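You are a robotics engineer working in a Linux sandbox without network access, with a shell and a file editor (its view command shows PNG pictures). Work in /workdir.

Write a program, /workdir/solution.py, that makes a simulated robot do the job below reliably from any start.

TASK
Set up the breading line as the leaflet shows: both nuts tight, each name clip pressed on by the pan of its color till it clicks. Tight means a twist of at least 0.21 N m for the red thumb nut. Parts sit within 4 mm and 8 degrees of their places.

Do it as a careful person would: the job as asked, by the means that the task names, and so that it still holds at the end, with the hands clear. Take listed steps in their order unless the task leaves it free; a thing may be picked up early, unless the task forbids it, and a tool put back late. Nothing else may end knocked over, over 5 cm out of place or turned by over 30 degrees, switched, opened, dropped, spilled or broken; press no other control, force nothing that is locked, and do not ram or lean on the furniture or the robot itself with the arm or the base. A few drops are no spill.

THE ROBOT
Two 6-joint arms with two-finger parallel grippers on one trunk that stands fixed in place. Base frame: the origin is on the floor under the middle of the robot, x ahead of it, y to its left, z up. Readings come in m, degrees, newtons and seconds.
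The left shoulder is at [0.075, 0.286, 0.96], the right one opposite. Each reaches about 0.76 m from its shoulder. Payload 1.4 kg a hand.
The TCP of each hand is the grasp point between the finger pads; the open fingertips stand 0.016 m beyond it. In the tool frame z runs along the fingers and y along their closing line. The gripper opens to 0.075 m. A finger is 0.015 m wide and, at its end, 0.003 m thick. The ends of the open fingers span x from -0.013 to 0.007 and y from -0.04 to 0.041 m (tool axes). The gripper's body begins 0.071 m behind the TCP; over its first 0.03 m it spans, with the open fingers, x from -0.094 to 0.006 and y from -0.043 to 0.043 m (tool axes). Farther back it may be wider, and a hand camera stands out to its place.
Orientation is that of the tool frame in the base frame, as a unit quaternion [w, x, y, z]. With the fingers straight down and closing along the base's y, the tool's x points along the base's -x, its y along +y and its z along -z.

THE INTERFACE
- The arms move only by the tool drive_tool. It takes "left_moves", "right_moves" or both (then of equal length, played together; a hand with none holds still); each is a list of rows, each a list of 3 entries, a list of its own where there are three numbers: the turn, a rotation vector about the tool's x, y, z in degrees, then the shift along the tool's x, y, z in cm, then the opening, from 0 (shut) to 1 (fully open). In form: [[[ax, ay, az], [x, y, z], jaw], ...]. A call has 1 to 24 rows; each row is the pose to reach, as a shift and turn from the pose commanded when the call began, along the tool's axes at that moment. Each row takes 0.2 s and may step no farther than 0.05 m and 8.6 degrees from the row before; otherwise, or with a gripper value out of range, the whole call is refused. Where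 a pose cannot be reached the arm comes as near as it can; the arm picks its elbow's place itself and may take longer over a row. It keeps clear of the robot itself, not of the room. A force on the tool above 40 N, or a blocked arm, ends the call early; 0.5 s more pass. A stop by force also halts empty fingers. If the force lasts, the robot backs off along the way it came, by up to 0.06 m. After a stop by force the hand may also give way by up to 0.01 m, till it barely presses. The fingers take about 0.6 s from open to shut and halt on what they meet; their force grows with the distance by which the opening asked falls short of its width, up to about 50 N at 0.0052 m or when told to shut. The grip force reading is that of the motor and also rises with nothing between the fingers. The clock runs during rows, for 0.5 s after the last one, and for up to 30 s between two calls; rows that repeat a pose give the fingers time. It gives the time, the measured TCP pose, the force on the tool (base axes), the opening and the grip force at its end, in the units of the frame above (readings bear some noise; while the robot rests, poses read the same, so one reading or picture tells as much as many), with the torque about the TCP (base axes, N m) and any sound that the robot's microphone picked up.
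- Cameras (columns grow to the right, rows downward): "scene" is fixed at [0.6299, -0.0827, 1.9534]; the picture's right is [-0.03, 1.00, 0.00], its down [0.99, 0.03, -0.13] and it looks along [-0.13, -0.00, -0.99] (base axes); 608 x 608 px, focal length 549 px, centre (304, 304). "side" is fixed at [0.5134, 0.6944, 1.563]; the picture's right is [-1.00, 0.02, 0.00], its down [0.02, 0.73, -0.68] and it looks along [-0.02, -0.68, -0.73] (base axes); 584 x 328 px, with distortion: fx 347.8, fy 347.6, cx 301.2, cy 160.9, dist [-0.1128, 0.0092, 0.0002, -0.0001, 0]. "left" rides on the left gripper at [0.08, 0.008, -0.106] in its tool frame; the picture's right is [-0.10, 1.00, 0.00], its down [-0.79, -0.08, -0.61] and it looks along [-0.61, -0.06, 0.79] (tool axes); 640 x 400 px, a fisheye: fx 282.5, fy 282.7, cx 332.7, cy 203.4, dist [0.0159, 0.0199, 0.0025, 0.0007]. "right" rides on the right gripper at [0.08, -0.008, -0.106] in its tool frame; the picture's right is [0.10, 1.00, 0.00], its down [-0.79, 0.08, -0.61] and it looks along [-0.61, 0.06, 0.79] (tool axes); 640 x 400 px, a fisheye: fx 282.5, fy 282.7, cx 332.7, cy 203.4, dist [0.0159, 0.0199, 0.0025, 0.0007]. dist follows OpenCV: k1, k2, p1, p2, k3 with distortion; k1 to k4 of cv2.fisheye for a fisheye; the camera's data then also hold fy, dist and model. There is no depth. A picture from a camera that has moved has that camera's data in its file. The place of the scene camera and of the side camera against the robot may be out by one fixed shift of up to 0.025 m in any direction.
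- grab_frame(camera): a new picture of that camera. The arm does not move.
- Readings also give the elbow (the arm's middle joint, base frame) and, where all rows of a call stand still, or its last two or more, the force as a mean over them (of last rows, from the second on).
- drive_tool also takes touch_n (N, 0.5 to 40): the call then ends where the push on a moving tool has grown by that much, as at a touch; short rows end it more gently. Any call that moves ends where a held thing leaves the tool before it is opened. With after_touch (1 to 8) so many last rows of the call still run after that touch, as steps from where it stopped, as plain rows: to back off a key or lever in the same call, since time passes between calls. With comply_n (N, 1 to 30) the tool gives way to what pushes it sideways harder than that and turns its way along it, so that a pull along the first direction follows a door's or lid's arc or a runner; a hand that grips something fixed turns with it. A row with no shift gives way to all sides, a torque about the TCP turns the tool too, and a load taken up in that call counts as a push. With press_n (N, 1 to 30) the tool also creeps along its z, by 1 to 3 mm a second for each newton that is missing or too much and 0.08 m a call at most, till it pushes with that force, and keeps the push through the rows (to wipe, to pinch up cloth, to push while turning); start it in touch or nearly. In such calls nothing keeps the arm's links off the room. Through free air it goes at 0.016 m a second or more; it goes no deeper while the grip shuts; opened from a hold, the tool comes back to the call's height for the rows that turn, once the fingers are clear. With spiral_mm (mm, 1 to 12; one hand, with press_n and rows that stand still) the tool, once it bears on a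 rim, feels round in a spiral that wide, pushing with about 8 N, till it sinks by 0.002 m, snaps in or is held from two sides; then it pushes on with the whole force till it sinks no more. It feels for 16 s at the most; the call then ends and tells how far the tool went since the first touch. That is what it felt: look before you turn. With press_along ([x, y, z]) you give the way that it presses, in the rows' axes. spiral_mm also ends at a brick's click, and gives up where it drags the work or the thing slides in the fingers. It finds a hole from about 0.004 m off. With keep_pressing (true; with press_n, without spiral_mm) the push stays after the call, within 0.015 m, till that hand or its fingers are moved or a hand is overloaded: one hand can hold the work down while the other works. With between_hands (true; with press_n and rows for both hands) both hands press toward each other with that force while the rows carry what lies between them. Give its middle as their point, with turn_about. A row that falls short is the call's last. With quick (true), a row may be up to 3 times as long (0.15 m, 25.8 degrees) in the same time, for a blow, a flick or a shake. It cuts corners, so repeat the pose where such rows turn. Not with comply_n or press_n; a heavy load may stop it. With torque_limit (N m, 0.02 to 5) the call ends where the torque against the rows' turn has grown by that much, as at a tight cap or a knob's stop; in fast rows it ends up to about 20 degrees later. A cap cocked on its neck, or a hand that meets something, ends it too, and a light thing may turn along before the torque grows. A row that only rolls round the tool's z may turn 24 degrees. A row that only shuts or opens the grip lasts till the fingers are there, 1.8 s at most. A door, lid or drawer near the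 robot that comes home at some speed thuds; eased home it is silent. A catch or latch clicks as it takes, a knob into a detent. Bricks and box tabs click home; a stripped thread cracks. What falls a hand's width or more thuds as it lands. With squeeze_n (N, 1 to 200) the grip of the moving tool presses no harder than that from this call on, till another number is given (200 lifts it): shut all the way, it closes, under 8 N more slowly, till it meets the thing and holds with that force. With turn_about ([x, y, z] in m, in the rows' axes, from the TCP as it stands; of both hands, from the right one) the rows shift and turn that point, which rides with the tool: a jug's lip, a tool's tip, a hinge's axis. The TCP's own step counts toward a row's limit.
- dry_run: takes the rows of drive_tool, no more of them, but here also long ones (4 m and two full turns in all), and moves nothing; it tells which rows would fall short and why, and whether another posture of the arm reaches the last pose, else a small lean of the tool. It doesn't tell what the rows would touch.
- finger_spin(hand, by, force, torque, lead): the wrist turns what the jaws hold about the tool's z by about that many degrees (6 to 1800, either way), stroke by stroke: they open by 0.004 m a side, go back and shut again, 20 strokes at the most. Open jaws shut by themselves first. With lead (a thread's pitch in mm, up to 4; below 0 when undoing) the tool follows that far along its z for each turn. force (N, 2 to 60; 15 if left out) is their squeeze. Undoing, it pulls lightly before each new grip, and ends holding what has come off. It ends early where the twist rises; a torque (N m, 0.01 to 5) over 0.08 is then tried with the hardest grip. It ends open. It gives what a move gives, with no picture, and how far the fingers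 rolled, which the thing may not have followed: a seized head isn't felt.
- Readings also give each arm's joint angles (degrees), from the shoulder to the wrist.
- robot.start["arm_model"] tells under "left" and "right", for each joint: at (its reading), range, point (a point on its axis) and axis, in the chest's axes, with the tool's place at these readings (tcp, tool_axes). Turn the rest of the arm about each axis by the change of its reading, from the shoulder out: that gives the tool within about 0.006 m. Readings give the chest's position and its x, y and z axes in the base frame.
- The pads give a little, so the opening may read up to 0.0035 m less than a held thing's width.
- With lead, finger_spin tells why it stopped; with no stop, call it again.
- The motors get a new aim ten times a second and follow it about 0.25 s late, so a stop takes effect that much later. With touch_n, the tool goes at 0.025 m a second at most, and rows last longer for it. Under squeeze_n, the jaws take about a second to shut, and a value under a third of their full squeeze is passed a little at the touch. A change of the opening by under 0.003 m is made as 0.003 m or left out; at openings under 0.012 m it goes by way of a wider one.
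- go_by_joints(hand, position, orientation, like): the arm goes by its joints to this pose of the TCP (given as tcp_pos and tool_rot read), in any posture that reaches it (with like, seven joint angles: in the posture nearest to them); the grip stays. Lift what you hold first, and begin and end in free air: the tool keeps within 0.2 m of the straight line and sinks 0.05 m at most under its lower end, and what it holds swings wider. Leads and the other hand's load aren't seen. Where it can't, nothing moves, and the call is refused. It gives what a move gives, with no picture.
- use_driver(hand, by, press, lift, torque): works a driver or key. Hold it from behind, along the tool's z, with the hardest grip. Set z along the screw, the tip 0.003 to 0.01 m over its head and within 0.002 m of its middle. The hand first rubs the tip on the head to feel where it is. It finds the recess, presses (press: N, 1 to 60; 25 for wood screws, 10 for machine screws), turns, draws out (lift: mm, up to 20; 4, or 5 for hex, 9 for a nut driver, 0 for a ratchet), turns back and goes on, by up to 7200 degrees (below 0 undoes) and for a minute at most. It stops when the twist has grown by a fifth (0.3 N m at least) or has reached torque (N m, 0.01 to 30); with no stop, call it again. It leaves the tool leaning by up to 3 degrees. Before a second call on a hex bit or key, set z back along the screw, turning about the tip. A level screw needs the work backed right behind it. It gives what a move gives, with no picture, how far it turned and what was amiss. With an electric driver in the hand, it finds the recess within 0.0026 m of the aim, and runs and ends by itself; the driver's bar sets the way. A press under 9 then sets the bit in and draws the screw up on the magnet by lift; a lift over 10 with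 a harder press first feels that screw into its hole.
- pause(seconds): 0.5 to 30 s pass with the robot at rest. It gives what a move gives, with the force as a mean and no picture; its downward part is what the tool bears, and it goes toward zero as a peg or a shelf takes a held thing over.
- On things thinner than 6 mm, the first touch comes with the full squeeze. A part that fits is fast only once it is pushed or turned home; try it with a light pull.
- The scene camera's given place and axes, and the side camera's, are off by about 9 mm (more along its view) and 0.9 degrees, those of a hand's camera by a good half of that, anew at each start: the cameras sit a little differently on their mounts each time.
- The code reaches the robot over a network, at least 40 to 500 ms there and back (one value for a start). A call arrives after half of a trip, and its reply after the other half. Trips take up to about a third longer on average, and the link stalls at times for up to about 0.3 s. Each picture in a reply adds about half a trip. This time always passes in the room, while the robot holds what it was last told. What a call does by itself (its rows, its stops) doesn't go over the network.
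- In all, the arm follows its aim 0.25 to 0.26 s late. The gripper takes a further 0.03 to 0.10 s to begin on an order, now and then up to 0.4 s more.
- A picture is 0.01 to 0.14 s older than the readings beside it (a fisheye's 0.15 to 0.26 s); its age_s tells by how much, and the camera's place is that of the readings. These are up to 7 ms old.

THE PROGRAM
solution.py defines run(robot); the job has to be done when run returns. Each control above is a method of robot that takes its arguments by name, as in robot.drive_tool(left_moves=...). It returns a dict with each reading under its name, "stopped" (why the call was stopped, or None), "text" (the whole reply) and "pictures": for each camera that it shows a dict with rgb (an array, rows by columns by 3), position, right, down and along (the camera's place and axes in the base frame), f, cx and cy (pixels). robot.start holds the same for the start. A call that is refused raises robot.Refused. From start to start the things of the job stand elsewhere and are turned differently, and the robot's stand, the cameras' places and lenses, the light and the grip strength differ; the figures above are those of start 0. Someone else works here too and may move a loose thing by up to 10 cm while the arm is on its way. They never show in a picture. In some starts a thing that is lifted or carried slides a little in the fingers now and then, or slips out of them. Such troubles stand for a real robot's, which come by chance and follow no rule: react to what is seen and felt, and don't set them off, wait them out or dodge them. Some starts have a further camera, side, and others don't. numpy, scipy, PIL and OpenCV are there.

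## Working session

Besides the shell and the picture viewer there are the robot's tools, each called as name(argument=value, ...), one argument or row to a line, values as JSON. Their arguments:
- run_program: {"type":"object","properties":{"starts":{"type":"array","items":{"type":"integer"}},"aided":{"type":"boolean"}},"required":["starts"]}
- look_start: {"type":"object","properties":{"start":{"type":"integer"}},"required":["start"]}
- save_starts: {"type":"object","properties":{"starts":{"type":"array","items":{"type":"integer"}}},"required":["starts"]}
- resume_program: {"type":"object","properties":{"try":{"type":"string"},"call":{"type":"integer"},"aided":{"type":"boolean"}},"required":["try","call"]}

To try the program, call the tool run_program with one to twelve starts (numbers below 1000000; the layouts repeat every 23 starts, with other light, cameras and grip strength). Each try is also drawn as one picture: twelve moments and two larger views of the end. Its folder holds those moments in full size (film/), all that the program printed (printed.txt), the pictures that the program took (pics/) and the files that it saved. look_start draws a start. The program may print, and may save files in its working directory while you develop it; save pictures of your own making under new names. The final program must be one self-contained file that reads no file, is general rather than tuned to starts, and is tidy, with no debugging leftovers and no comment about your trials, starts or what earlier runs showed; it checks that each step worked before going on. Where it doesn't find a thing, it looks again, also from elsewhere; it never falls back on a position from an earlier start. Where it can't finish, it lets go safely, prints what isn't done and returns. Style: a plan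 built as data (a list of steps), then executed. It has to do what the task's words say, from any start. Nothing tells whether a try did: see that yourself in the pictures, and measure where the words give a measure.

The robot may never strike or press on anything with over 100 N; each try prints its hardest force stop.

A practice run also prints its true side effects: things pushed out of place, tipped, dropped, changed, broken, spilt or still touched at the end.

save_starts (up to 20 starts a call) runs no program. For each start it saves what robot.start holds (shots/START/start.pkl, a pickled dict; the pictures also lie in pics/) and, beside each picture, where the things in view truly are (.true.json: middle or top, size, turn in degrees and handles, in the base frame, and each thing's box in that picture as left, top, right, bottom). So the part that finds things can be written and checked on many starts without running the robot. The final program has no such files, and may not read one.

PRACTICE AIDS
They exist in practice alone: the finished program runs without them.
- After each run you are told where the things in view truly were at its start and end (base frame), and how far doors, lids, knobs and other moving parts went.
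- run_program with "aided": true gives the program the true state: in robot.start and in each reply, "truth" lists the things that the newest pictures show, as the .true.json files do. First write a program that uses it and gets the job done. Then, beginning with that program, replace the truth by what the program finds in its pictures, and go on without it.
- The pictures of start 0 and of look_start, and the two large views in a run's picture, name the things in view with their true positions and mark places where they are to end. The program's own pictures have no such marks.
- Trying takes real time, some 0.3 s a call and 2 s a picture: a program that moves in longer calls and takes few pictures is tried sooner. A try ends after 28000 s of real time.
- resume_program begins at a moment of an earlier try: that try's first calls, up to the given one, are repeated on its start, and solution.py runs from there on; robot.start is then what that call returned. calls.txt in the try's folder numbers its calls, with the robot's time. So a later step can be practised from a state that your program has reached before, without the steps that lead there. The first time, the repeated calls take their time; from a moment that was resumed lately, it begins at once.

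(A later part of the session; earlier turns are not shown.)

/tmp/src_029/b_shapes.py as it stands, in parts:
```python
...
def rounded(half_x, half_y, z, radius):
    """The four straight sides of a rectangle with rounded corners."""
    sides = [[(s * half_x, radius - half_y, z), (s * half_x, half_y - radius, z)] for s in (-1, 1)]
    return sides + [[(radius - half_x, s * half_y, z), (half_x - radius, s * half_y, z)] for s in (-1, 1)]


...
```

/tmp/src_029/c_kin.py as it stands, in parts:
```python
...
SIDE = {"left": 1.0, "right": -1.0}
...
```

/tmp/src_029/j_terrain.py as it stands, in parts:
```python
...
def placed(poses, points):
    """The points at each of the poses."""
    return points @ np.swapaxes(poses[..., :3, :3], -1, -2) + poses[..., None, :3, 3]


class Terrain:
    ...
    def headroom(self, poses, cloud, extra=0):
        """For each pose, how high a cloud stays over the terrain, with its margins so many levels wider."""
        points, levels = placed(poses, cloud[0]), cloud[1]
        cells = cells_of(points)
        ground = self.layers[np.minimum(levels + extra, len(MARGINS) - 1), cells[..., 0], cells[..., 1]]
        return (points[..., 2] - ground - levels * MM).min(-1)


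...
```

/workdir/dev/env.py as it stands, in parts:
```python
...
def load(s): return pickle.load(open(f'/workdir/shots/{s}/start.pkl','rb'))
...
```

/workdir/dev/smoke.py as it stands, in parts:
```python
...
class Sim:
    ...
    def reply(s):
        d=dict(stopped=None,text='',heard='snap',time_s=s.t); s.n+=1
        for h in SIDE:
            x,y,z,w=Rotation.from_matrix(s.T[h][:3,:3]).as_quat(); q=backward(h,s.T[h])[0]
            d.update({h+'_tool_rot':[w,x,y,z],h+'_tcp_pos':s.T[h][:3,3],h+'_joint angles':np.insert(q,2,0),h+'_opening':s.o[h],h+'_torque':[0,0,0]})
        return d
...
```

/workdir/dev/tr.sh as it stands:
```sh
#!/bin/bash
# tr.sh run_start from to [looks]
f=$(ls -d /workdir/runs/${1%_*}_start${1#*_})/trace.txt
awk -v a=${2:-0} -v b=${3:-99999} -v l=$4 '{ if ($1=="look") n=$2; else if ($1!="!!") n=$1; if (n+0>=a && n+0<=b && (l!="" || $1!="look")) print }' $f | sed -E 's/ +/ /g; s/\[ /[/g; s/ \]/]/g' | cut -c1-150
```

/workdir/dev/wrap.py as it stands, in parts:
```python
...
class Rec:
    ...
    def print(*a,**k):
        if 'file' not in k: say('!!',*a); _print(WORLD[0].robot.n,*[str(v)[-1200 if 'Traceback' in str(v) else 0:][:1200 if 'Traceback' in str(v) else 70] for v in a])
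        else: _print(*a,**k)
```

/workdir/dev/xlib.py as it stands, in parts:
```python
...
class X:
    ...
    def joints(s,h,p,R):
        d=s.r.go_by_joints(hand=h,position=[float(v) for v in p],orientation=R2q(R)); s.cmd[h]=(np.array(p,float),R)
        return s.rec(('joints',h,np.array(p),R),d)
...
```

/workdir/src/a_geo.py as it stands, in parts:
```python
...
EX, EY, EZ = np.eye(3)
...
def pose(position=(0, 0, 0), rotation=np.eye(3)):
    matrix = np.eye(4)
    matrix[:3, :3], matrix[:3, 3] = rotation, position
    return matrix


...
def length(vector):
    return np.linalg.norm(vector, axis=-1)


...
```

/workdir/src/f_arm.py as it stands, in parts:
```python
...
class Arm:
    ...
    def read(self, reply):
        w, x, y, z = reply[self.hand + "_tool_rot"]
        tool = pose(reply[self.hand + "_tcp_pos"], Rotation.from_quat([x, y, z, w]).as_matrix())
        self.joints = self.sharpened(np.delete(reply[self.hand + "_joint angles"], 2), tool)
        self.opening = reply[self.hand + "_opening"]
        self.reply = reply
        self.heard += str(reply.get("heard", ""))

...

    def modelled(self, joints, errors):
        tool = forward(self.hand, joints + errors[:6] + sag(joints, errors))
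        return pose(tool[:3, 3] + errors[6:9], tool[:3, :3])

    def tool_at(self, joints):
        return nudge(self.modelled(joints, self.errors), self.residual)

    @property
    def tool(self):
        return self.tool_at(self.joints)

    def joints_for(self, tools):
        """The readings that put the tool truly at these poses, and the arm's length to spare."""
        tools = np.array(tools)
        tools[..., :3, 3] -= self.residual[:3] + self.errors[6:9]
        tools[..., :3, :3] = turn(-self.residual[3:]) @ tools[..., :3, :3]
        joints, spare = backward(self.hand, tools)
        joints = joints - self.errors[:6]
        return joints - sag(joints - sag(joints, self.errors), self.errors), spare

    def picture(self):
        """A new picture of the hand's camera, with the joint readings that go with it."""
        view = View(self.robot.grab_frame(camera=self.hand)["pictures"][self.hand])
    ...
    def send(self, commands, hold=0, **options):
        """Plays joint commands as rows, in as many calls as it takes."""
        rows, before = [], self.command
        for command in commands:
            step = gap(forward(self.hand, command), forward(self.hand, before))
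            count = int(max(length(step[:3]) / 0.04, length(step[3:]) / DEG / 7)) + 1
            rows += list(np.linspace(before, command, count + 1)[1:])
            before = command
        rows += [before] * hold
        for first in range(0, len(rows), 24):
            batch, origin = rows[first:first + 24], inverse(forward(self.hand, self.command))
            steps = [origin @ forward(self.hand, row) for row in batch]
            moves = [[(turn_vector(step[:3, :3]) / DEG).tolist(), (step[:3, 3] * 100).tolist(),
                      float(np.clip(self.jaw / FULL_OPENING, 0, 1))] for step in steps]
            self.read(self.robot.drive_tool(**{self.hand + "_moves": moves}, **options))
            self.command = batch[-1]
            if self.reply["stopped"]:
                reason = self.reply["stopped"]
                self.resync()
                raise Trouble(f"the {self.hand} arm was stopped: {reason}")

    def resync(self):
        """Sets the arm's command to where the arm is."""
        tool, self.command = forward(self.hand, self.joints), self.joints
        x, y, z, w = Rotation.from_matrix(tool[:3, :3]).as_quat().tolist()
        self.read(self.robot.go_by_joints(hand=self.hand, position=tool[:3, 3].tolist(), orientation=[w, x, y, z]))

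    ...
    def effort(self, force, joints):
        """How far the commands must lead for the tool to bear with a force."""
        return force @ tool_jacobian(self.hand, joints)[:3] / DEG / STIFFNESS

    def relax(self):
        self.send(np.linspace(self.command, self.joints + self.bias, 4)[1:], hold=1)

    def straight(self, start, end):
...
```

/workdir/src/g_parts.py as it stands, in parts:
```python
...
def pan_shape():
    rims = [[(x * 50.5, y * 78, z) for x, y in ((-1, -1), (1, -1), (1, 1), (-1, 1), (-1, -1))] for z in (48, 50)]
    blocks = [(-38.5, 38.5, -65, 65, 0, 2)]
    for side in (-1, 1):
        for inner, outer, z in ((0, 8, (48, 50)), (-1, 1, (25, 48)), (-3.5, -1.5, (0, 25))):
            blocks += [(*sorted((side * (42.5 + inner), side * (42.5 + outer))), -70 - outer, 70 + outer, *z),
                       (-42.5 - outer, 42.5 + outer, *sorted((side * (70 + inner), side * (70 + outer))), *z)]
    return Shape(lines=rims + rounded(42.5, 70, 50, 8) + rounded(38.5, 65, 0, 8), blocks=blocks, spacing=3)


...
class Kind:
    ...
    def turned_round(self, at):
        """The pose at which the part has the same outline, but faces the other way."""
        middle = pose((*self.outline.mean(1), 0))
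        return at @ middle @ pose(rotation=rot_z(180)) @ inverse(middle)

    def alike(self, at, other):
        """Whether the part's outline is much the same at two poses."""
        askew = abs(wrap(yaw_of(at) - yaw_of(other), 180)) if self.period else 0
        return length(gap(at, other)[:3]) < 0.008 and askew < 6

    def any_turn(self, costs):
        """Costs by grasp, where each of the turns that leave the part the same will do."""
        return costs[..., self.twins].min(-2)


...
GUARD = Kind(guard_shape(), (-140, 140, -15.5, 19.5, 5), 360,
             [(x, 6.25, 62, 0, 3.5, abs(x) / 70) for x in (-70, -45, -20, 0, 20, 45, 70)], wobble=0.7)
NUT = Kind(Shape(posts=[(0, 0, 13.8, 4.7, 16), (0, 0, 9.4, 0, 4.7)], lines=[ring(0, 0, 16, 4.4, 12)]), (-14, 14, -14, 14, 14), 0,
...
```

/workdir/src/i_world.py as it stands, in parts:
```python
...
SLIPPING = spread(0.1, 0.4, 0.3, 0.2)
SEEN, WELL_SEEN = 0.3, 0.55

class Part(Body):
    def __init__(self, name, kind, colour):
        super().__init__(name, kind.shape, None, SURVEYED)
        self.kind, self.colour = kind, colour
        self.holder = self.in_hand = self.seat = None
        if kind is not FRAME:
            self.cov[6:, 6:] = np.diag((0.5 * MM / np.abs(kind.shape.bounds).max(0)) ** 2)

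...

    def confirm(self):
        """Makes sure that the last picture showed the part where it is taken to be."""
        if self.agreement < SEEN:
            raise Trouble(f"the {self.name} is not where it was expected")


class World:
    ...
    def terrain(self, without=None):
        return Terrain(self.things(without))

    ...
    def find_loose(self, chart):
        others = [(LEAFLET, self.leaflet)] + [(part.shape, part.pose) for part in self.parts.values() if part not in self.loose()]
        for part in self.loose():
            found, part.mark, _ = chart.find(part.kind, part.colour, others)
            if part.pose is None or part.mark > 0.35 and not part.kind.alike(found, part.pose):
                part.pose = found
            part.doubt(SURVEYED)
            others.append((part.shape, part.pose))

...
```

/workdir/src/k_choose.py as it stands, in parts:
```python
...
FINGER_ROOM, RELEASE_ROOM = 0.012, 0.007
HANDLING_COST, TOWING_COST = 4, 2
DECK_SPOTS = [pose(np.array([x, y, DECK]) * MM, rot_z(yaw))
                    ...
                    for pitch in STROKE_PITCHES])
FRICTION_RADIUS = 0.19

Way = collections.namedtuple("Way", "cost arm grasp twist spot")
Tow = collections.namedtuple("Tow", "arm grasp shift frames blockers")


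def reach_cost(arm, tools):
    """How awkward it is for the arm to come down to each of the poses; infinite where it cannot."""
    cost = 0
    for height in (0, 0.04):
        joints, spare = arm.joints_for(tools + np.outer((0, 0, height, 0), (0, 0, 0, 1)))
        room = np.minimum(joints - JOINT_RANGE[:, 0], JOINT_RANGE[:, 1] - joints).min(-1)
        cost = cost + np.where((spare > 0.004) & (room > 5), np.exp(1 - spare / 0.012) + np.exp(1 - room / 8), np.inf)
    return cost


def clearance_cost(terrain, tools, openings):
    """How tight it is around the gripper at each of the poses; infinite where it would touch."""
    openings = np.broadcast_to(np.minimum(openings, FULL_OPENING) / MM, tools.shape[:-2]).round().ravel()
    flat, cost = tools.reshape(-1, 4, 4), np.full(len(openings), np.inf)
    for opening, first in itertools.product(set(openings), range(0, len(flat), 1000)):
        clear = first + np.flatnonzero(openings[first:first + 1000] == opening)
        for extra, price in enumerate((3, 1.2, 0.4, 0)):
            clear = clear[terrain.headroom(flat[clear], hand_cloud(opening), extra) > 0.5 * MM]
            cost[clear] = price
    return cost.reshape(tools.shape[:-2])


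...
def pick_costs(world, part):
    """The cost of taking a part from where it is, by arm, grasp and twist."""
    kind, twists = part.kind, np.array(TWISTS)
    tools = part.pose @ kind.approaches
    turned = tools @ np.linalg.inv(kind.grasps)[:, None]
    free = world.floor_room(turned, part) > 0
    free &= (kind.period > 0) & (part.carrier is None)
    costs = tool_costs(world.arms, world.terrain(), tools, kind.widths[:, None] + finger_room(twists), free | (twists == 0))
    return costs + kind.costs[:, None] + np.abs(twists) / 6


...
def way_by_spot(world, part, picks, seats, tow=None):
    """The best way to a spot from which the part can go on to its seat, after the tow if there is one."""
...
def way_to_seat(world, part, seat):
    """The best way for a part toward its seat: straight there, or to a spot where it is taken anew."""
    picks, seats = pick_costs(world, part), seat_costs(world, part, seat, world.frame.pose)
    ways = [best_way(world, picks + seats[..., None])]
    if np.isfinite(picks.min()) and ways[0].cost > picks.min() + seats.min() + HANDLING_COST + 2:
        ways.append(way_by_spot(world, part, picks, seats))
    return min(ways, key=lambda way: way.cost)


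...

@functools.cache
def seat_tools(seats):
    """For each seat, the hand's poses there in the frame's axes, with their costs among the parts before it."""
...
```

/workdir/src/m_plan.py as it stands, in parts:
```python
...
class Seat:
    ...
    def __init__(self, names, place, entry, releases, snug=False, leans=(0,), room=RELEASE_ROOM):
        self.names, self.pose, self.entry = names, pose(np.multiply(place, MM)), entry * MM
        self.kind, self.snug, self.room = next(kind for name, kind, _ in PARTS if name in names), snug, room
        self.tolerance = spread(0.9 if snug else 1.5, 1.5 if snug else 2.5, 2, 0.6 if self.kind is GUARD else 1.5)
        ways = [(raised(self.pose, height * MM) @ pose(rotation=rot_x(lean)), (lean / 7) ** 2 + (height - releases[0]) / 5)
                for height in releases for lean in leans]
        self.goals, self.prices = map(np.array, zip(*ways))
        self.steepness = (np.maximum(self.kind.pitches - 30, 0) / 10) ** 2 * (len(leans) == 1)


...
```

```bash
cd /workdir; ls runs | tail -12; cat dev/fl.py; cat dev/offline.py; cat dev/errs.py; cat dev/replay.py; cat dev/fv.py; cat dev/raw.py
```

```text
030_start14
031_start14
032_start14
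033_start0
034_start7
035_start0
035_start10
035_start14
035_start17
035_start22
035_start7
036_start0
# fl.py run from to : follow notes
import pickle,sys,glob,numpy as np
np.set_printoptions(suppress=True,precision=0,linewidth=200)
r,s=sys.argv[1].split('_'); st,log=pickle.load(open(glob.glob(f'/workdir/runs/{r}_start{s}')[0]+'/log.pkl','rb')); last=None
for n,k,d in log:
    if d and 'text' in d and n!='grab_frame': last=d
    if n=='note' and k[0]=='follow' and int(sys.argv[2])<=k[2]<=int(sys.argv[3]):
        extra=[l[:110] for l in last['text'].split('\n') if not l.startswith(('left_','right_','time','chest','stops')) and 'allow a turn' not in l]
        print(k[2],k[1][0],k[4],'miss',(k[5]-k[4]).round(1).tolist(),np.array(last[k[1]+'_tcp_pos']).round(2).tolist(),*extra)
exec(open('/workdir/dev/env.py').read())
LEAF=pickle.load(open('/workdir/leaf.pkl','rb'))
def truth_world(s):
    st=load(s); R=Fake(st); W=World(R); th=truth(s)
    for p in W.parts.values():
        o=[o for o in th if o['name']==tname(p.name)][0]; th.remove(o); p.pose=true_pose(o)
    W.leaflet=LEAF[s%23]
    return W
def _restore(world,st):
    arms={a.hand:a for a in world.arms}; vars(world).update(st['world']); import zlib; world.table=np.frombuffer(zlib.decompress(st['table']),'u1').reshape(TERRAIN_SIZE)
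    for n,d in st['parts'].items():
        p=world.parts[n]; vars(p).update(d); p.holder=arms.get(p.holder); p.seat=None if p.seat is None else SEATS[p.seat]
    for h,d in st['arms'].items():
        a=arms[h]; vars(a).update(d); a.load=world.parts.get(a.load)
def rundir(t): return glob.glob(f'/workdir/runs/{t}*')[0]
def state_world(t,mark):
    d=rundir(t); S,L=pickle.load(open(d+'/states.pkl','rb')); st=pickle.load(open(d+'/log.pkl','rb'))[0]
    W=World(Fake(load(0))); _restore(W,pickle.loads(S[mark][1] if isinstance(mark,str) else [l for l in L if l[0]==abs(mark)][0][3 if mark>0 else 2])); return W
def pictures(t,n0=None):
    d=rundir(t); st,log=pickle.load(open(d+'/log.pkl','rb')); total=len(open(d+'/calls.txt').read().strip().split('\n')); n=total-sum(l[0]!='note' for l in log); P={}
    for name,k,r in log:
        if name=='note': continue
        n+=1
        if name=='grab_frame': P[n]=list(r['pictures'].values())[0]; P[n]['rgb']=cv2.imdecode(P[n]['rgb'],1)
    return P
import sys,glob,re,numpy as np
for f in sorted(glob.glob(f'/workdir/runs/{sys.argv[1]}_*/trace.txt')):
    s=f.split('start')[1].split('/')[0]; mv=None; out=[]
    for l in open(f):
        m=re.search(r'move (.*) (left|right) (p-?\d+) (h\d+) (t-?\d+) cost \S+ (\w+)',l)
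        if m: mv=m.groups(); first=True; continue
        m=re.search(r'(\d+) +\d+s +carry_over -> .*?\((\S+) (\S+) z(\S+) yaw(\S+) tilt(\S+)\) (\S+) TRUE\((\S+) (\S+) z(\S+) yaw(\S+) tilt(\S+)\)',l)
        if m and first and mv[5]=='seat':
            first=False; v=m.groups(); e=[float(v[i])-float(v[i+6]) for i in(1,2,3)]; dy=(float(v[4])-float(v[10])+90)%180-90
            out.append('%s:%s %s %s %s err %.0f %.0f %.0f yaw %.0f tilt %s/%s'%(s,v[0],mv[0],mv[1][0]+mv[2],mv[3],*e,dy,v[5],v[11]))
    print('\n'.join(out))
exec(open('/workdir/dev/offline.py').read())
import re
def segments(run):
    for d in sorted(glob.glob(f'/workdir/runs/{run}_*')):
        mv=None
        for l in open(d+'/trace.txt'):
            m=re.search(r'(\d+) +\d+s move (.*) (left|right) p(-?\d+) h(\d+) t(-?\d+) cost \S+ (\w+)',l)
            if m: mv=m.groups(); continue
            m=re.search(r'(\d+) +\d+s +carry_over',l)
            if m and mv: yield os.path.basename(d),int(mv[0]),int(m.group(1)),mv; mv=None
CACHE={}
def data(name):
    if name not in CACHE:
        CACHE.clear(); d='/workdir/runs/'+name; S,L=pickle.load(open(d+'/states.pkl','rb')); log=[l for l in pickle.load(open(d+'/log.pkl','rb'))[1] if l[0]!='note']
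        CACHE[name]=L,log
    return CACHE[name]
def fix(W):
    for p in W.parts.values():
        if p.cov.shape==(6,6): p.cov=block_diag(p.cov,np.zeros((3,3))); p.stretch=np.zeros(3)
def true_local(things,part,W):
    things=things['things'] if isinstance(things,dict) else things
    c=[o for o in things if o['name']==tname(part.name)]; f=[o for o in things if o['name']=='breading frame']
    if not c or not f: return None
    o=min(c,key=lambda o:length(np.array(o['centre'][:2])-part.pose[:2,3])); f=f[0]
    return apply(inverse(flat_pose(*f['centre'][:2],f['yaw'])@pose((-0.0275,-0.0015,0))),o['centre'])
def replay(seg,variant):
    name,n0,n1,mv=seg; L,log=data(name); looks=[l for l in L if n0<l[0]<=n1]
    W=World(Fake(load(0))); _restore(W,pickle.loads(looks[0][2])); fix(W); part=W.parts[mv[1]]; arm=W.arms[mv[2]=='right']; k=0
    variant('start',W,arm,part); first=True
    for n,hand,before,after in looks:
        st=pickle.loads(before); a=st['arms'][hand]; search=first; first=False
        if st['parts'][part.name]['holder'] and not part.holder:
            arm.read([d for nm,kw,d in log[n0:n] if 'squeeze_n' in kw][-1]); arm.load=part; part.holder=arm; part.carrier='camera'
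            part.in_hand=inverse(arm.tool)@part.pose if mv[5]=='0' else st['parts'][part.name]['in_hand']
            variant('pick',W,arm,part); search=True; k=1
        elif k==1: variant('carry',W,arm,part); search=True; k=2
        arm.joints,arm.opening=a['joints'],a['opening']; r=log[n-1][2]; pic=dict(r['pictures'][hand]); pic['rgb']=cv2.imdecode(pic['rgb'],1)
        W.robot.next=dict(pictures={hand:pic}); fit=W.look(arm,search)
    t=true_local(r['truth'],part,W)
    if t is None: return None
    e=apply(W.frame.pose,t)-apply(part.pose,part.shape.bounds.mean(0)*(part.kind is GUARD,part.kind is GUARD,0)+(0,0,part.shape.bounds[1,2]/2)); h=np.cross(arm.tool[:3,1],EZ); h=unit(h)
    return np.array([-e@h,-e@np.cross(EZ,h),-e[2]])/MM,part.agreement,part.stretch
def var(stretch,keep,tight):
    def f(ev,W,arm,part):
        if ev=='start':
            for p in W.parts.values():
                if p is not W.frame: p.cov[6:,6:]=np.diag((stretch*MM/np.abs(p.shape.bounds).max(0))**2)
        elif ev=='pick': part.doubt(spread(2,1.5,2,3) if not tight else spread(tight,tight,2,2))
        elif ev=='carry' and not tight: part.doubt(spread(2,2,3,3))
    return f
V=dict(A=var(0,0,0),B=var(0,0,.5),C=var(.35,1,0),D=var(.35,1,.5),E=var(.7,1,.5))
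def job(seg):
    R=[replay(seg,v) for v in V.values()]
    if R[0] is not None: return '%s:%d %s %sp%s '%(seg[0][9:],seg[1],seg[3][1],seg[3][2][0],seg[3][3])+' | '.join('%.0f %.0f %.0f'%tuple(r[0]) for r in R)+'  '+str((R[-1][2]*100).round(1))
if __name__=='__main__':
    from multiprocessing import Pool
    segs=[s for s in segments(sys.argv[1]) if re.search(sys.argv[2],s[3][1]) and s[3][6]=='seat']
    print('\n'.join(sorted([r for r in Pool(2).map(job,segs) if r],key=lambda r:r.split(' ',1)[1])))
# fv.py ncols scale [crop x0,y0,x1,y1|-] run:n run:n ...
import sys,glob,cv2,numpy as np
nc,sc,crop=int(sys.argv[1]),float(sys.argv[2]),sys.argv[3]; ims=[]
for a in sys.argv[4:]:
    if ':' in a: run,a=a.split(':'); r,s=run.split('_') if '_' in run else (run,'')
    d=glob.glob(f'/workdir/runs/{r}_start{s or "*"}')[0]; a=max(n for n in (int(f[-8:-4]) for f in glob.glob(d+'/fit/*.jpg')) if n<=int(a)); im=cv2.imread(f'{d}/fit/{a:04d}.jpg')
    if crop!='-': x0,y0,x1,y1=map(int,crop.split(',')); im=im[y0:y1,x0:x1]
    im=cv2.resize(im,None,fx=sc,fy=sc,interpolation=cv2.INTER_AREA); cv2.putText(im,f'{s}:{a}',(4,16),0,.55,(0,255,255),2); ims.append(im)
while len(ims)%nc: ims.append(ims[0]*0)
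cv2.imwrite('/workdir/v/a.png',np.vstack([np.hstack(ims[i:i+nc]) for i in range(0,len(ims),nc)]))
# raw.py ncols scale crop run:n ...   raw hand pictures, upright, crop in upright px
import sys,glob,cv2,numpy as np,pickle
nc,sc,crop=int(sys.argv[1]),float(sys.argv[2]),sys.argv[3]; ims=[]; C={}
for a in sys.argv[4:]:
    if ':' in a: run,a=a.split(':'); r,s=run.split('_')
    d=glob.glob(f'/workdir/runs/{r}_start{s}')[0]
    if d not in C:
        log=[l for l in pickle.load(open(d+'/log.pkl','rb'))[1] if l[0]!='note']; C[d]=log,len(open(d+'/calls.txt').read().strip().split('\n'))-len(log)
    log,n0=C[d]; n=int(a)
    while log[n-n0-1][0]!='grab_frame': n+=1
    cam,p=list(log[n-n0-1][2]['pictures'].items())[0]; im=cv2.imdecode(p['rgb'],1)[...,::-1]
    if cam in('left','right'): im=im[::-1,::-1]
    if crop!='-': x0,y0,x1,y1=map(int,crop.split(',')); im=im[y0:y1,x0:x1]
    im=cv2.resize((255*(im/255.)**.8).astype('u1'),None,fx=sc,fy=sc,interpolation=cv2.INTER_CUBIC); cv2.putText(im,f'{s}:{n}',(4,16),0,.55,(0,255,255),2); ims.append(im)
while len(ims)%nc: ims.append(ims[0]*0)
cv2.imwrite('/workdir/v/a.png',np.vstack([np.hstack(ims[i:i+nc]) for i in range(0,len(ims),nc)]))
```

```bash
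cd /workdir; export OMP_NUM_THREADS=1 OPENBLAS_NUM_THREADS=1; python - <<'E'
import pickle
st,log=pickle.load(open('runs/035_start17/log.pkl','rb'))
k=0
for n,a,d in log:
    if d and 'text' in d and 'out of reach' in d['text']:
        print(d['text'][:700]); print(d.keys()); print('---'); k+=1
        if k>1: break
E
dev/tr.sh 035_14 0 999
```

```text
time_s: 147.7
left_tcp_pos: [0.3218, -0.0474, 0.7938]
left_tool_rot: [0.323, -0.04, 0.945, -0.017]
left_ft_force: [1.9, -2.8, 0.1]
left_torque: [0.09, -0.02, 0.06]
left_opening: 0.0513
left_grasp_force: 55.1
left_joint angles: [60.4, 34.4, 0.0, 107.8, 16.5, 122.0, 59.1]
left_elbow: [0.143, 0.1529, 1.1781]
left hand out of reach, approached as far as the arm can: row 9 (row 9: the arm would meet the robot's body; short by 0.016 m and 2.0 degrees)
right_tcp_pos: [0.1327, -0.5696, 1.0626]
right_tool_rot: [0.102, 0.602, 0.788, -0.079]
right_ft_force: [-1.4, -0.5, -0.2]
right_torque: [-0.01, -0.02, 0.01]
right_opening: 0.075
right_grasp_force: 0.0
right_joint angles: [-74.9, 0.3, 0.0, 84.5, 80.3,
dict_keys(['stopped', 'text', 'time_s', 'left_tcp_pos', 'left_tool_rot', 'left_ft_force', 'left_torque', 'left_opening', 'left_grasp_force', 'left_joint angles', 'left_elbow', 'left hand out of reach, approached as far as the arm can', 'right_tcp_pos', 'right_tool_rot', 'right_ft_force', 'right_torque', 'right_opening', 'right_grasp_force', 'right_joint angles', 'right_elbow', "left joints allow a turn about the tool's z of", 'chest position', 'chest axes', 'truth'])
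---
time_s: 150.4
left_tcp_pos: [0.3218, -0.0447, 0.7917]
left_tool_rot: [0.323, -0.037, 0.946, -0.015]
left_ft_force: [-0.6, -1.4, 0.8]
left_torque: [0.0, -0.03, 0.04]
left_opening: 0.0513
left_grasp_force: 54.7
left_joint angles: [60.2, 34.5, 0.0, 108.2, 16.0, 122.0, 58.6]
left_elbow: [0.144, 0.153, 1.178]
left hand out of reach, approached as far as the arm can: row 3 (row 3: the arm would meet the robot's body; short by 0.006 m and 1.0 degrees)
right_tcp_pos: [0.1327, -0.5696, 1.0627]
right_tool_rot: [0.102, 0.602, 0.788, -0.079]
right_ft_force: [-1.0, 1.1, -1.0]
right_torque: [0.0, -0.03, -0.02]
right_opening: 0.075
right_grasp_force: 0.0
right_joint angles: [-74.9, 0.3, 0.0, 84.5, 80.3, 90
dict_keys(['stopped', 'text', 'time_s', 'left_tcp_pos', 'left_tool_rot', 'left_ft_force', 'left_torque', 'left_opening', 'left_grasp_force', 'left_joint angles', 'left_elbow', 'left hand out of reach, approached as far as the arm can', 'right_tcp_pos', 'right_tool_rot', 'right_ft_force', 'right_torque', 'right_opening', 'right_grasp_force', 'right_joint angles', 'right_elbow', "left joints allow a turn about the tool's z of", 'chest position', 'chest axes', 'truth'])
---
 21 77s move draining grid right p10 h2 t0 cost 5.2 spot 0.48 -0.26 0.74
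 36 113s pick -> open 2.9 off [0.2 0.3 -1.2 0.2 0.2 0.2] 0.64/263
 40 122s carry_over -> draining grid (367.2 -177.4 z12.6 yaw178.3 tilt0.4) 0.65/262 TRUE(365 -174 z13 yaw-1 tilt0)
 41 125s let_go draining grid (367.2 -177.4 z12.6 yaw178.3 tilt0.4) 0.65/262 TRUE(364 -175 z1 yaw-1 tilt0)
 45 130s let_go -> draining grid (366.8 -179.0 z-0.5 yaw178.9 tilt0.3) 0.69/376 TRUE(365 -175 z0 yaw-1 tilt0)
 45 130s move crumbs clip right p10 h0 t0 cost 5.6 spot 0.40 -0.39 0.74
 56 152s pick -> open 19.1 off [-0.1 0.2 1.7 -0.5 -0.5 0.1] 0.79/50
 61 164s carry_over -> crumbs clip (489.6 -258.1 z13.4 yaw-62.0 tilt0.5) 0.75/50 TRUE(490 -253 z11 yaw-61 tilt1)
 62 166s let_go crumbs clip (489.6 -258.1 z13.4 yaw-62.0 tilt0.5) 0.75/50 TRUE(490 -251 z0 yaw-61 tilt0)
 66 171s let_go -> crumbs clip (489.7 -256.5 z2.0 yaw-61.8 tilt0.1) 0.81/82 TRUE(490 -251 z0 yaw-61 tilt0)
 66 171s move starch clip left p0 h0 t0 cost 4.9 spot 0.31 0.24 0.74
 86 215s pick -> open 19.1 off [-0.8 0. -1.1 0.2 0.5 -0.1] 0.87/41
 91 226s carry_over -> starch clip (-143.4 -325.1 z11.9 yaw-31.6 tilt0.1) 0.90/41 TRUE(-142 -327 z10 yaw149 tilt1)
 92 229s let_go starch clip (-143.4 -325.1 z11.9 yaw-31.6 tilt0.1) 0.90/41 TRUE(-142 -328 z0 yaw148 tilt1)
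 96 234s let_go -> starch clip (-143.7 -326.8 z1.6 yaw-32.1 tilt0.5) 0.91/61 TRUE(-142 -328 z0 yaw149 tilt0)
 96 234s move guard left p35 h2 t0 cost 9.8 spot 0.64 0.25 0.80
 111 266s pick -> open 3.6 off [-0.4 0.1 -0.1 0.1 0.5 -0.1] 0.69/124
 116 277s carry_over -> guard (-141.5 -1.0 z70.1 yaw89.9 tilt0.2) 0.50/125 TRUE(-145 -3 z69 yaw90 tilt0)
 117 280s let_go guard (-141.5 -1.0 z70.1 yaw89.9 tilt0.2) 0.50/125 TRUE(-146 -2 z58 yaw90 tilt0)
 121 285s let_go -> guard (-142.6 1.3 z57.7 yaw90.0 tilt0.2) 0.52/168 TRUE(-146 -2 z58 yaw90 tilt0)
 121 285s tow_frame left p35 h4 from 0.644 0.109 -89 to 0.467 0.043 -90
 163 358s tow_frame -> 0.478 0.051 -89.0 0.71 TRUE 0.490 0.037 -89
 163 358s move guard left p46 h0 t0 cost 5.0 seat
 177 388s pick -> open 3.6 off [-7.3 -0.1 1.2 0.3 -0.5 -0.] 0.64/115
 186 408s carry_over -> guard (0.1 96.5 z80.5 yaw-0.1 tilt7.4) 0.61/116 TRUE(-1 95 z77 yaw0 tilt7)
 188 411s feel_in -> True legs 0 guard (1.0 97.4 z65.0 yaw-0.1 tilt7.6) 0.64/110 TRUE(0 95 z62 yaw0 tilt7)
 188 411s let_go guard (1.0 97.4 z65.0 yaw-0.1 tilt7.6) 0.64/110 TRUE(0 95 z62 yaw0 tilt7)
 192 416s let_go -> guard (1.2 97.3 z58.7 yaw0.1 tilt0.2) 0.56/141 TRUE(0 99 z58 yaw0 tilt0)
 192 416s move nut 1 left p35 h11 t0 cost 1.1 seat
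 203 441s pick -> open 26.6 off [0.5 -0. 0.7 -0. 0.1 -0.] 0.58/42
 211 458s carry_over -> nut 1 (-109.6 97.7 z81.2 yaw44.0 tilt0.3) 0.58/43 TRUE(-110 98 z81 yaw6 tilt1)
 217 466s feel_in -> True legs 2 nut 1 (-108.9 98.7 z71.1 yaw44.6 tilt0.3) 0.58/42 TRUE(-110 99 z71 yaw7 tilt0)
 217 466s let_go nut 1 (-108.9 98.7 z71.1 yaw44.6 tilt0.3) 0.58/42 TRUE(-110 99 z71 yaw7 tilt0)
 221 472s let_go -> nut 1 (-108.6 98.9 z70.8 yaw45.0 tilt0.7) 0.69/62 TRUE(-110 98 z71 yaw7 tilt0)
 221 472s skip screw nut 1 (-108.6 98.9 z70.8 yaw45.0 tilt0.7) 0.69/62 TRUE(-110 98 z71 yaw7 tilt0)
 221 472s move nut 2 left p20 h6 t0 cost 7.0 spot 0.31 0.06 0.74
!! thumb nuts: the nut 2 is not where it was expected
 228 487s recover 
 234 501s recover -> 0.86 0.85 0.82 0.72 0.73 0.83 0.79 0.84 0.83 0.83 0.89 0.54
 234 501s move nut 2 left p20 h7 t0 cost 6.8 spot 0.31 0.06 0.74
!! thumb nuts: the nut 2 is not where it was expected
 241 523s recover 
 247 537s recover -> 0.86 0.85 0.83 0.72 0.73 0.83 0.79 0.85 0.83 0.84 0.89 0.54
 247 537s move nut 2 left p20 h6 t0 cost 7.1 spot 0.31 0.06 0.74
 259 568s pick -> open 25.9 off [0.1 -0. 0.3 -0.2 0. 0.] 0.40/21
 264 581s carry_over -> nut 2 (-16.0 -161.8 z11.7 yaw-165.9 tilt0.1) 0.73/41 TRUE(-16 -162 z11 yaw118 tilt1)
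 265 584s let_go nut 2 (-16.0 -161.8 z11.7 yaw-165.9 tilt0.1) 0.73/41 TRUE(-16 -163 z0 yaw118 tilt0)
 269 589s let_go -> nut 2 (-16.2 -162.8 z-0.1 yaw-165.8 tilt0.4) 0.58/60 TRUE(-16 -163 z0 yaw119 tilt0)
 269 589s move nut 2 right p35 h7 t0 cost 1.6 seat
 284 624s pick -> open 27.0 off [-0.2 0.3 0.3 -0.1 0.1 -0.] 0.74/44
 294 645s carry_over -> nut 2 (109.0 97.7 z80.2 yaw-150.2 tilt1.0) 0.77/44 TRUE(111 95 z81 yaw134 tilt0)
 335 699s feel_in -> False legs 20 nut 2 (110.2 96.2 z75.5 yaw-149.7 tilt1.4) 0.73/43 TRUE(111 96 z76 yaw135 tilt1)
 348 719s carry_over -> nut 2 (110.2 97.2 z79.1 yaw-150.0 tilt0.4) 0.67/43 TRUE(112 96 z80 yaw135 tilt1)
 360 734s feel_in -> True legs 5 nut 2 (108.2 99.1 z70.7 yaw-150.5 tilt0.3) 0.64/43 TRUE(110 97 z71 yaw134 tilt0)
 360 734s let_go nut 2 (108.2 99.1 z70.7 yaw-150.5 tilt0.3) 0.64/43 TRUE(110 97 z71 yaw134 tilt0)
 364 740s let_go -> nut 2 (108.2 98.8 z70.5 yaw-150.0 tilt0.8) 0.73/58 TRUE(110 97 z71 yaw134 tilt0)
 364 740s skip screw nut 2 (108.2 98.8 z70.5 yaw-150.0 tilt0.8) 0.73/58 TRUE(110 97 z71 yaw134 tilt0)
 364 740s move white pan left p10 h2 t0 cost 0.6 seat
 376 768s pick -> open 8.3 off [-0.3 -0.3 1.8 0.2 -4.3 0.1] 0.87/248
 385 785s carry_over -> white pan (-105.7 0.4 z60.8 yaw-0.1 tilt0.8) 0.87/248 TRUE(-107 -0 z61 yaw0 tilt1)
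 387 789s feel_in -> True legs 0 white pan (-104.2 1.0 z25.5 yaw-0.1 tilt0.4) 0.87/248 TRUE(-105 1 z26 yaw0 tilt1)
 387 789s let_go white pan (-104.2 1.0 z25.5 yaw-0.1 tilt0.4) 0.87/248 TRUE(-105 1 z26 yaw0 tilt1)
 391 794s let_go -> white pan (-104.2 0.7 z9.8 yaw0.1 tilt0.2) 0.84/238 TRUE(-106 1 z11 yaw0 tilt0)
 391 794s move orange pan left p28 h7 t0 cost 1.1 seat
 403 818s pick -> open 8.6 off [0.5 -0.7 0.8 -0.2 4.3 -0.] 0.76/234
 411 834s carry_over -> orange pan (105.1 -1.3 z62.2 yaw179.8 tilt0.8) 0.75/233 TRUE(104 -3 z62 yaw-1 tilt1)
 413 838s feel_in -> True legs 0 orange pan (104.5 3.1 z25.2 yaw-179.8 tilt0.4) 0.74/233 TRUE(104 1 z25 yaw0 tilt0)
 413 838s let_go orange pan (104.5 3.1 z25.2 yaw-179.8 tilt0.4) 0.74/233 TRUE(104 1 z25 yaw0 tilt0)
 417 844s let_go -> orange pan (104.6 2.1 z10.0 yaw179.8 tilt0.1) 0.82/288 TRUE(104 0 z11 yaw0 tilt0)
 417 844s move yellow pan left p35 h9 t0 cost 3.5 seat
 435 880s pick -> open 8.6 off [0.4 -0.4 -1.7 0.1 4.9 -0.4] 0.76/151
 441 894s carry_over -> yellow pan (-0.0 -1.4 z64.1 yaw179.9 tilt0.5) 0.71/155 TRUE(-2 -3 z65 yaw179 tilt0)
 443 898s feel_in -> True legs 0 yellow pan (0.3 -0.2 z27.1 yaw179.9 tilt0.1) 0.72/154 TRUE(-1 -2 z28 yaw179 tilt0)
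 443 898s let_go yellow pan (0.3 -0.2 z27.1 yaw179.9 tilt0.1) 0.72/154 TRUE(-1 -2 z28 yaw179 tilt0)
 447 903s let_go -> yellow pan (-0.3 -0.5 z9.7 yaw179.5 tilt0.3) 0.84/200 TRUE(-1 -1 z11 yaw179 tilt0)
 447 903s move draining grid right p20 h2 t0 cost 0.9 seat
 458 928s pick -> open 2.9 off [-0.2 -0.7 -0.1 0.5 -0.3 0.1] 0.62/278
 462 937s carry_over -> draining grid (0.8 -0.7 z66.9 yaw-179.9 tilt0.2) 0.65/276 TRUE(0 -0 z69 yaw0 tilt0)
 464 942s feel_in -> True legs 0 draining grid (-0.6 1.0 z15.5 yaw179.9 tilt0.3) 0.65/95 TRUE(-1 1 z17 yaw0 tilt0)
 464 942s let_go draining grid (-0.6 1.0 z15.5 yaw179.9 tilt0.3) 0.65/95 TRUE(-1 1 z17 yaw0 tilt0)
 468 948s let_go -> draining grid (0.3 0.6 z12.2 yaw179.8 tilt0.5) 0.58/214 TRUE(0 1 z15 yaw0 tilt0)
 468 948s move sifting grid right p41 h2 t0 cost 3.6 seat
 480 971s pick -> open 3.2 off [0. -0.5 1.5 0. 0.2 0.1] 0.60/430
 486 987s carry_over -> sifting grid (-104.6 -1.2 z66.9 yaw-179.8 tilt0.4) 0.55/415 TRUE(-106 -0 z69 yaw-180 tilt1)
 488 992s feel_in -> False legs 0 sifting grid (-106.4 -0.2 z19.2 yaw179.9 tilt0.7) 0.14/7 TRUE(-107 1 z22 yaw-180 tilt0)
 498 1007s carry_over -> sifting grid (-104.2 0.3 z64.3 yaw179.9 tilt0.8) 0.57/415 TRUE(-105 2 z66 yaw-180 tilt1)
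 502 1014s feel_in -> False legs 1 sifting grid (-100.6 -6.2 z14.3 yaw-179.7 tilt1.5) 0.00/0 TRUE(-102 -3 z16 yaw-180 tilt1)
 509 1025s carry_over -> sifting grid (-105.1 -0.4 z64.8 yaw-180.0 tilt0.2) 0.57/416 TRUE(-106 2 z67 yaw-180 tilt0)
 513 1032s feel_in -> False legs 1 sifting grid (-99.8 -6.4 z23.4 yaw-179.8 tilt1.6) 0.44/46 TRUE(-101 -3 z25 yaw-180 tilt1)
 524 1052s carry_over -> sifting grid (-104.9 -0.9 z65.3 yaw179.7 tilt0.1) 0.56/416 TRUE(-106 2 z68 yaw179 tilt0)
 526 1056s feel_in -> False legs 0 sifting grid (-107.3 2.1 z20.4 yaw-179.8 tilt0.4) 0.21/21 TRUE(-107 5 z23 yaw-180 tilt1)
!! grids: the sifting grid does not go onto its seat
 528 1060s recover 
 534 1075s recover -> 0.00 0.83 0.79 0.82 0.82 0.89 0.55
 534 1075s move sifting grid left p10 h2 t0 cost 0.5 seat
 555 1120s pick -> open 2.9 off [0.4 1.3 -11.5 0.8 0.9 -0.3] 0.45/295
 563 1135s carry_over -> sifting grid (-105.3 -0.3 z63.8 yaw-179.8 tilt0.8) 0.59/383 TRUE(-106 1 z64 yaw-180 tilt2)
 565 1139s feel_in -> True legs 0 sifting grid (-105.9 4.0 z15.3 yaw-179.9 tilt0.3) 0.52/180 TRUE(-106 5 z17 yaw-180 tilt1)
 565 1139s let_go sifting grid (-105.9 4.0 z15.3 yaw-179.9 tilt0.3) 0.52/180 TRUE(-106 5 z17 yaw-180 tilt1)
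 569 1145s let_go -> sifting grid (-105.7 1.2 z13.3 yaw179.6 tilt1.2) 0.63/406 TRUE(-106 5 z15 yaw-180 tilt0)
 569 1145s move bridge 2 right p28 h0 t0 cost 0.9 seat
 581 1172s pick -> open 2.9 off [-0. -0.2 0.6 -0.4 0.2 0.] 0.55/123
 588 1186s carry_over -> bridge 2 (52.1 -0.7 z63.1 yaw-180.0 tilt0.2) 0.71/123 TRUE(51 -1 z62 yaw-180 tilt0)
 590 1189s feel_in -> True legs 0 bridge 2 (53.2 -0.3 z51.5 yaw179.9 tilt0.1) 0.71/122 TRUE(53 -1 z50 yaw-180 tilt0)
 590 1189s let_go bridge 2 (53.2 -0.3 z51.5 yaw179.9 tilt0.1) 0.71/122 TRUE(53 -1 z50 yaw-180 tilt0)
 594 1194s let_go -> bridge 2 (53.1 0.0 z50.6 yaw179.9 tilt0.3) 0.62/149 TRUE(53 0 z50 yaw-180 tilt0)
 594 1194s move bridge 1 right p35 h0 t0 cost 3.0 seat
 605 1216s pick -> open 2.9 off [-0.2 -0.8 0. -0. -0.2 0.2] 0.44/121
 611 1233s carry_over -> bridge 1 (-51.9 -1.0 z63.5 yaw-0.2 tilt0.4) 0.57/119 TRUE(-53 -1 z63 yaw-180 tilt1)
 613 1236s feel_in -> True legs 0 bridge 1 (-53.1 -0.5 z50.4 yaw-0.1 tilt0.2) 0.58/120 TRUE(-54 -1 z50 yaw-180 tilt0)
 613 1236s let_go bridge 1 (-53.1 -0.5 z50.4 yaw-0.1 tilt0.2) 0.58/120 TRUE(-54 -1 z50 yaw-180 tilt0)
 617 1241s let_go -> bridge 1 (-53.0 -0.1 z50.0 yaw-0.0 tilt0.5) 0.56/143 TRUE(-54 -1 z50 yaw-180 tilt0)
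 617 1241s move starch clip left p0 h0 t0 cost 0.1 seat
 632 1276s pick -> open 19.1 off [0.6 -0. 0.1 -0. 0.3 -0.3] 0.85/39
 641 1295s carry_over -> starch clip (-104.9 -98.9 z67.5 yaw179.5 tilt0.7) 0.64/39 TRUE(-106 -99 z67 yaw-1 tilt0)
 647 1303s feel_in -> True legs 2 starch clip (-104.3 -97.9 z59.1 yaw179.7 tilt0.4) 0.67/40 TRUE(-105 -98 z59 yaw-1 tilt0)
!! SND 652 ['heard: snap']
 653 1315s press_home -> True [-0.7, 0.5, 0.5]
 653 1315s let_go starch clip (-104.3 -97.9 z59.1 yaw179.7 tilt0.4) 0.67/40 TRUE(-105 -98 z58 yaw-1 tilt0)
 657 1320s let_go -> starch clip (-104.6 -97.7 z58.5 yaw179.5 tilt0.7) 0.88/63 TRUE(-105 -97 z58 yaw-1 tilt0)
 657 1320s move crumbs clip right p28 h0 t0 cost 0.5 seat
 669 1348s pick -> open 19.1 off [-0.5 -0.2 0.7 0.3 0. 0.] 0.68/44
 684 1375s carry_over -> crumbs clip (105.2 -98.7 z68.1 yaw0.6 tilt0.7) 0.71/48 TRUE(104 -100 z67 yaw1 tilt1)
 708 1404s feel_in -> True legs 11 crumbs clip (106.0 -97.6 z60.0 yaw-0.0 tilt1.1) 0.65/48 TRUE(104 -99 z59 yaw0 tilt1)
!! SND 712 ['heard: snap']
 713 1414s press_home -> True [-0.4, -0.5, 1.4]
 713 1414s let_go crumbs clip (106.0 -97.6 z60.0 yaw-0.0 tilt1.1) 0.65/48 TRUE(105 -99 z58 yaw0 tilt0)
 717 1419s let_go -> crumbs clip (105.4 -98.0 z58.0 yaw1.0 tilt0.6) 0.66/66 TRUE(105 -99 z58 yaw0 tilt0)
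 717 1419s move egg clip right p20 h0 t0 cost 0.7 seat
 729 1442s pick -> open 19.1 off [0.4 0.1 1.5 0.2 -0.3 -0.1] 0.79/46
 737 1456s carry_over -> egg clip (0.6 -99.0 z67.8 yaw179.9 tilt0.6) 0.80/50 TRUE(-0 -100 z67 yaw0 tilt1)
 745 1466s feel_in -> True legs 3 egg clip (0.4 -97.8 z59.8 yaw179.7 tilt0.4) 0.78/50 TRUE(-0 -99 z59 yaw0 tilt0)
!! SND 750 ['heard: snap']
 751 1478s press_home -> True [-1.2, -1.0, 0.3]
 751 1478s let_go egg clip (0.4 -97.8 z59.8 yaw179.7 tilt0.4) 0.78/50 TRUE(-0 -98 z58 yaw0 tilt0)
 755 1482s let_go -> egg clip (0.0 -97.6 z58.5 yaw179.9 tilt0.2) 0.73/70 TRUE(-0 -98 z58 yaw0 tilt0)
 755 1482s move cup right p20 h11 t0 cost 0.8 seat
 769 1510s pick -> open 38.2 off [-0.1 -0. -0.8 0.4 0.3 0.] 0.63/78
 772 1514s carry_over -> cup (186.0 30.0 z66.3 yaw119.0 tilt1.0) 0.79/75 TRUE(187 29 z66 yaw-65 tilt1)
 774 1520s feel_in -> True legs 0 cup (188.4 29.3 z6.7 yaw119.9 tilt0.4) 0.81/36 TRUE(188 29 z6 yaw-64 tilt1)
 774 1520s let_go cup (188.4 29.3 z6.7 yaw119.9 tilt0.4) 0.81/36 TRUE(188 29 z6 yaw-64 tilt1)
 778 1526s let_go -> cup (187.5 30.2 z6.4 yaw120.0 tilt0.7) 0.84/63 TRUE(188 28 z6 yaw-64 tilt0)
 780 1534s end
```

```bash
cd /workdir; cp -r src /tmp/src_036; python - <<'E'
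import re
def sub(f,a,b,n=1):
    s=open('src/'+f).read(); assert s.count(a)>=1,(f,a); open('src/'+f,'w').write(s.replace(a,b) if n==0 else s.replace(a,b,n))
sub('f_arm.py','''            if self.reply["stopped"]:
                reason = self.reply["stopped"]
                self.resync()
''','''            if reason := self.reply["stopped"] or ("out of reach" in self.reply["text"] and "out of reach"):
                self.resync()
''')
sub('f_arm.py','''    def relax(self):
        self.send(np.linspace(self.command, self.joints + self.bias, 4)[1:], hold=1)
''','''    def lean(self, joints, force, rows):
        """Lets a force build up against what holds the tool at these readings."""
        self.send(np.linspace(self.command, joints + self.bias + self.effort(force, joints), rows + 1)[1:], hold=1)

    def relax(self, rows=3):
        self.lean(self.joints, 0 * EZ, rows)
''')
sub('g_parts.py','''    blocks = [(-38.5, 38.5, -65, 65, 0, 2)]''','''    blocks = [(-38.5, 38.5, -66, 66, 0, 2)]''')
sub('g_parts.py','(-3.5, -1.5, (0, 25))','(-5, -3.5, (0, 25))')
sub('g_parts.py','rounded(38.5, 65, 0, 8)','rounded(39.2, 66.6, 0, 8)')
sub('g_parts.py','abs(x) / 70) for x in (-70, -45, -20, 0, 20, 45, 70)]','abs(x) / 60) for x in range(-60, 61, 20)]')
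sub('g_parts.py','''    def any_turn(''','''    def kinship(self, grasp):
        """From 0 to 1, how much each grasp is like this one."""
        apart = self.grasps - self.grasps[grasp]
        return np.exp(-(length(apart[:, :3, 3]) / 0.04) ** 2 - (apart[:, :3, :3] ** 2).sum((1, 2)))

    def any_turn(''')
sub('i_world.py','''        self.holder = self.in_hand = self.seat = None
''','''        self.holder = self.in_hand = self.seat = self.taken_from = None
        self.tight, self.moves = False, 0
        self.mishaps = {hand: np.zeros(len(kind.grasps)) for hand in SIDE}
''')
sub('i_world.py','''    def confirm(self):
        """Makes sure that the last picture showed the part where it is taken to be."""
        if self.agreement < SEEN:
''','''    @property
    def missing(self):
        """Whether the last picture had the part's place in view, and did not show it there."""
        return self.seen > IN_VIEW and self.agreement < SEEN

    def confirm(self, in_view=False):
        if self.missing or in_view and self.seen <= IN_VIEW:
''')
sub('i_world.py','SEEN, WELL_SEEN = 0.3, 0.55','SEEN, WELL_SEEN, IN_VIEW = 0.3, 0.55, 12')
sub('i_world.py','''            if part.pose is None or part.mark > 0.35 and not part.kind.alike(found, part.pose):
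                part.pose = found
''','''            if part.kind is GUARD and part.pose is not None and found[:3, 0] @ part.pose[:3, 0] < 0:
                found = GUARD.turned_round(found)
            if part.pose is None or part.mark > 0.35 and not part.kind.alike(found, part.pose):
                part.pose = found
''')
sub('j_terrain.py','''@functools.cache
def hand_cloud''','''SIGHT_LINE = np.linspace((0.018, 0, -0.017), (0.068, 0, -0.089), 25), np.zeros(25, int)


@functools.cache
def hand_cloud''')
sub('k_choose.py','''FRICTION_RADIUS = 0.19
''','''FRICTION_RADIUS = 0.19
# The robot's own body ends at this x and z; balls about the hand keep clear of it.
BODY_EDGE = np.array([0.166, 0.851])
HAND_BALLS = np.array([[-0.044, 0, -0.055, 0.065], [-0.044, 0, -0.122, 0.052], [0.08, 0, -0.106, 0.015]])
''')
sub('k_choose.py','''    cost = 0
    for height in (0, 0.04):
''','''    balls = placed(tools, HAND_BALLS[:, :3])[..., ::2]
    apart = (length(np.maximum(balls - BODY_EDGE, 0)) - HAND_BALLS[:, 3]).min(-1)
    cost = np.where(apart > 0.018, np.exp(3 - apart / 0.01), np.inf)
    for height in (0, 0.04):
''')
sub('k_choose.py','''        cost = cost + np.where((spare > 0.004) & (room > 5), np.exp''','''        room = np.minimum(room, joints[..., 1] + 30)
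        cost = cost + np.where((spare > 0.004) & (room > 5), np.exp''')
sub('k_choose.py','''    """How tight it is around the gripper at each of the poses; infinite where it would touch."""''','''    """How tight it is around the gripper and its camera's view at each of the poses; infinite where it would touch."""''')
sub('k_choose.py','''    return cost.reshape(tools.shape[:-2])''','''    return (cost + 3 * (terrain.headroom(flat, SIGHT_LINE) < 0)).reshape(tools.shape[:-2])''')
sub('k_choose.py','''    return costs + kind.costs[:, None] + np.abs(twists) / 6''','''    mishaps = np.array([part.mishaps[arm.hand] for arm in world.arms])
    return costs + (kind.costs + MISHAP_COST * mishaps)[..., None] + np.abs(twists) / 6''')
sub('k_choose.py','HANDLING_COST, TOWING_COST = 4, 2','HANDLING_COST, TOWING_COST, MISHAP_COST = 4, 2, 3')
sub('k_choose.py','''ways[0].cost > picks.min() + seats.min() + HANDLING_COST + 2:
        ways.append(way_by_spot(world, part, picks, seats))''','''ways[0].cost > picks.min() + seats.min() + HANDLING_COST + 2:
        ways.append(way_by_spot(world, part, picks + part.moves ** 2, seats))''')
sub('m_plan.py','''(np.maximum(self.kind.pitches - 30, 0) / 10) ** 2 * (len(leans) == 1)''','''(np.maximum(self.kind.pitches - 28 - max(leans) / 2.5, 0) / 6) ** 2''')
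E
python - <<'E'
import json,glob,numpy as np
for s in range(23):
    f=glob.glob(f'/workdir/shots/{s}/pics/*scene*.true.json')[0]; T=json.load(open(f)); T=T['things'] if isinstance(T,dict) else T
    g=[o for o in T if o['name']=='splash guard'][0]; fr=[o for o in T if o['name']=='breading frame'][0]
    print(s,np.round(g['centre'][:2],2),round(g['yaw']),np.round(fr['centre'][:2],2),round(fr['yaw']),end=' | ')
E
```

```text
0 [ 0.44 -0.05] -90 [ 0.62 -0.06] -85 | 1 [ 0.44 -0.15] -92 [ 0.6 -0.2] -91 | 2 [0.49 0.05] 92 [0.67 0.01] -87 | 3 [ 0.45 -0.07] -90 [ 0.65 -0.11] -93 | 4 [0.44 0.05] -90 [0.59 0.05] -90 | 5 [0.48 0.05] -93 [0.65 0.06] -94 | 6 [ 0.47 -0.1 ] -90 [ 0.66 -0.07] 86 | 7 [0.45 0.01] -91 [ 0.61 -0.  ] -90 | 8 [ 0.46 -0.03] -93 [ 0.66 -0.03] -79 | 9 [0.5  0.05] -90 [0.7  0.02] -92 | 10 [ 0.45 -0.12] -87 [ 0.65 -0.11] 81 | 11 [0.46 0.02] -88 [0.69 0.  ] -77 | 12 [ 0.46 -0.08] -97 [ 0.64 -0.13] -86 | 13 [0.45 0.08] -91 [0.64 0.08] -98 | 14 [0.48 0.03] -84 [0.66 0.07] -89 | 15 [0.44 0.  ] -90 [0.72 0.03] -88 | 16 [ 0.46 -0.06] -97 [0.64 0.01] -84 | 17 [0.38 0.2 ] -86 [0.62 0.16] -94 | 18 [0.43 0.22] 90 [0.62 0.14] -95 | 19 [0.33 0.18] -90 [0.57 0.12] 100 | 20 [0.51 0.1 ] -87 [0.7  0.04] -88 | 21 [0.36 0.18] -91 [0.57 0.17] -91 | 22 [0.49 0.04] -91 [0.69 0.01] -104 | 
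```

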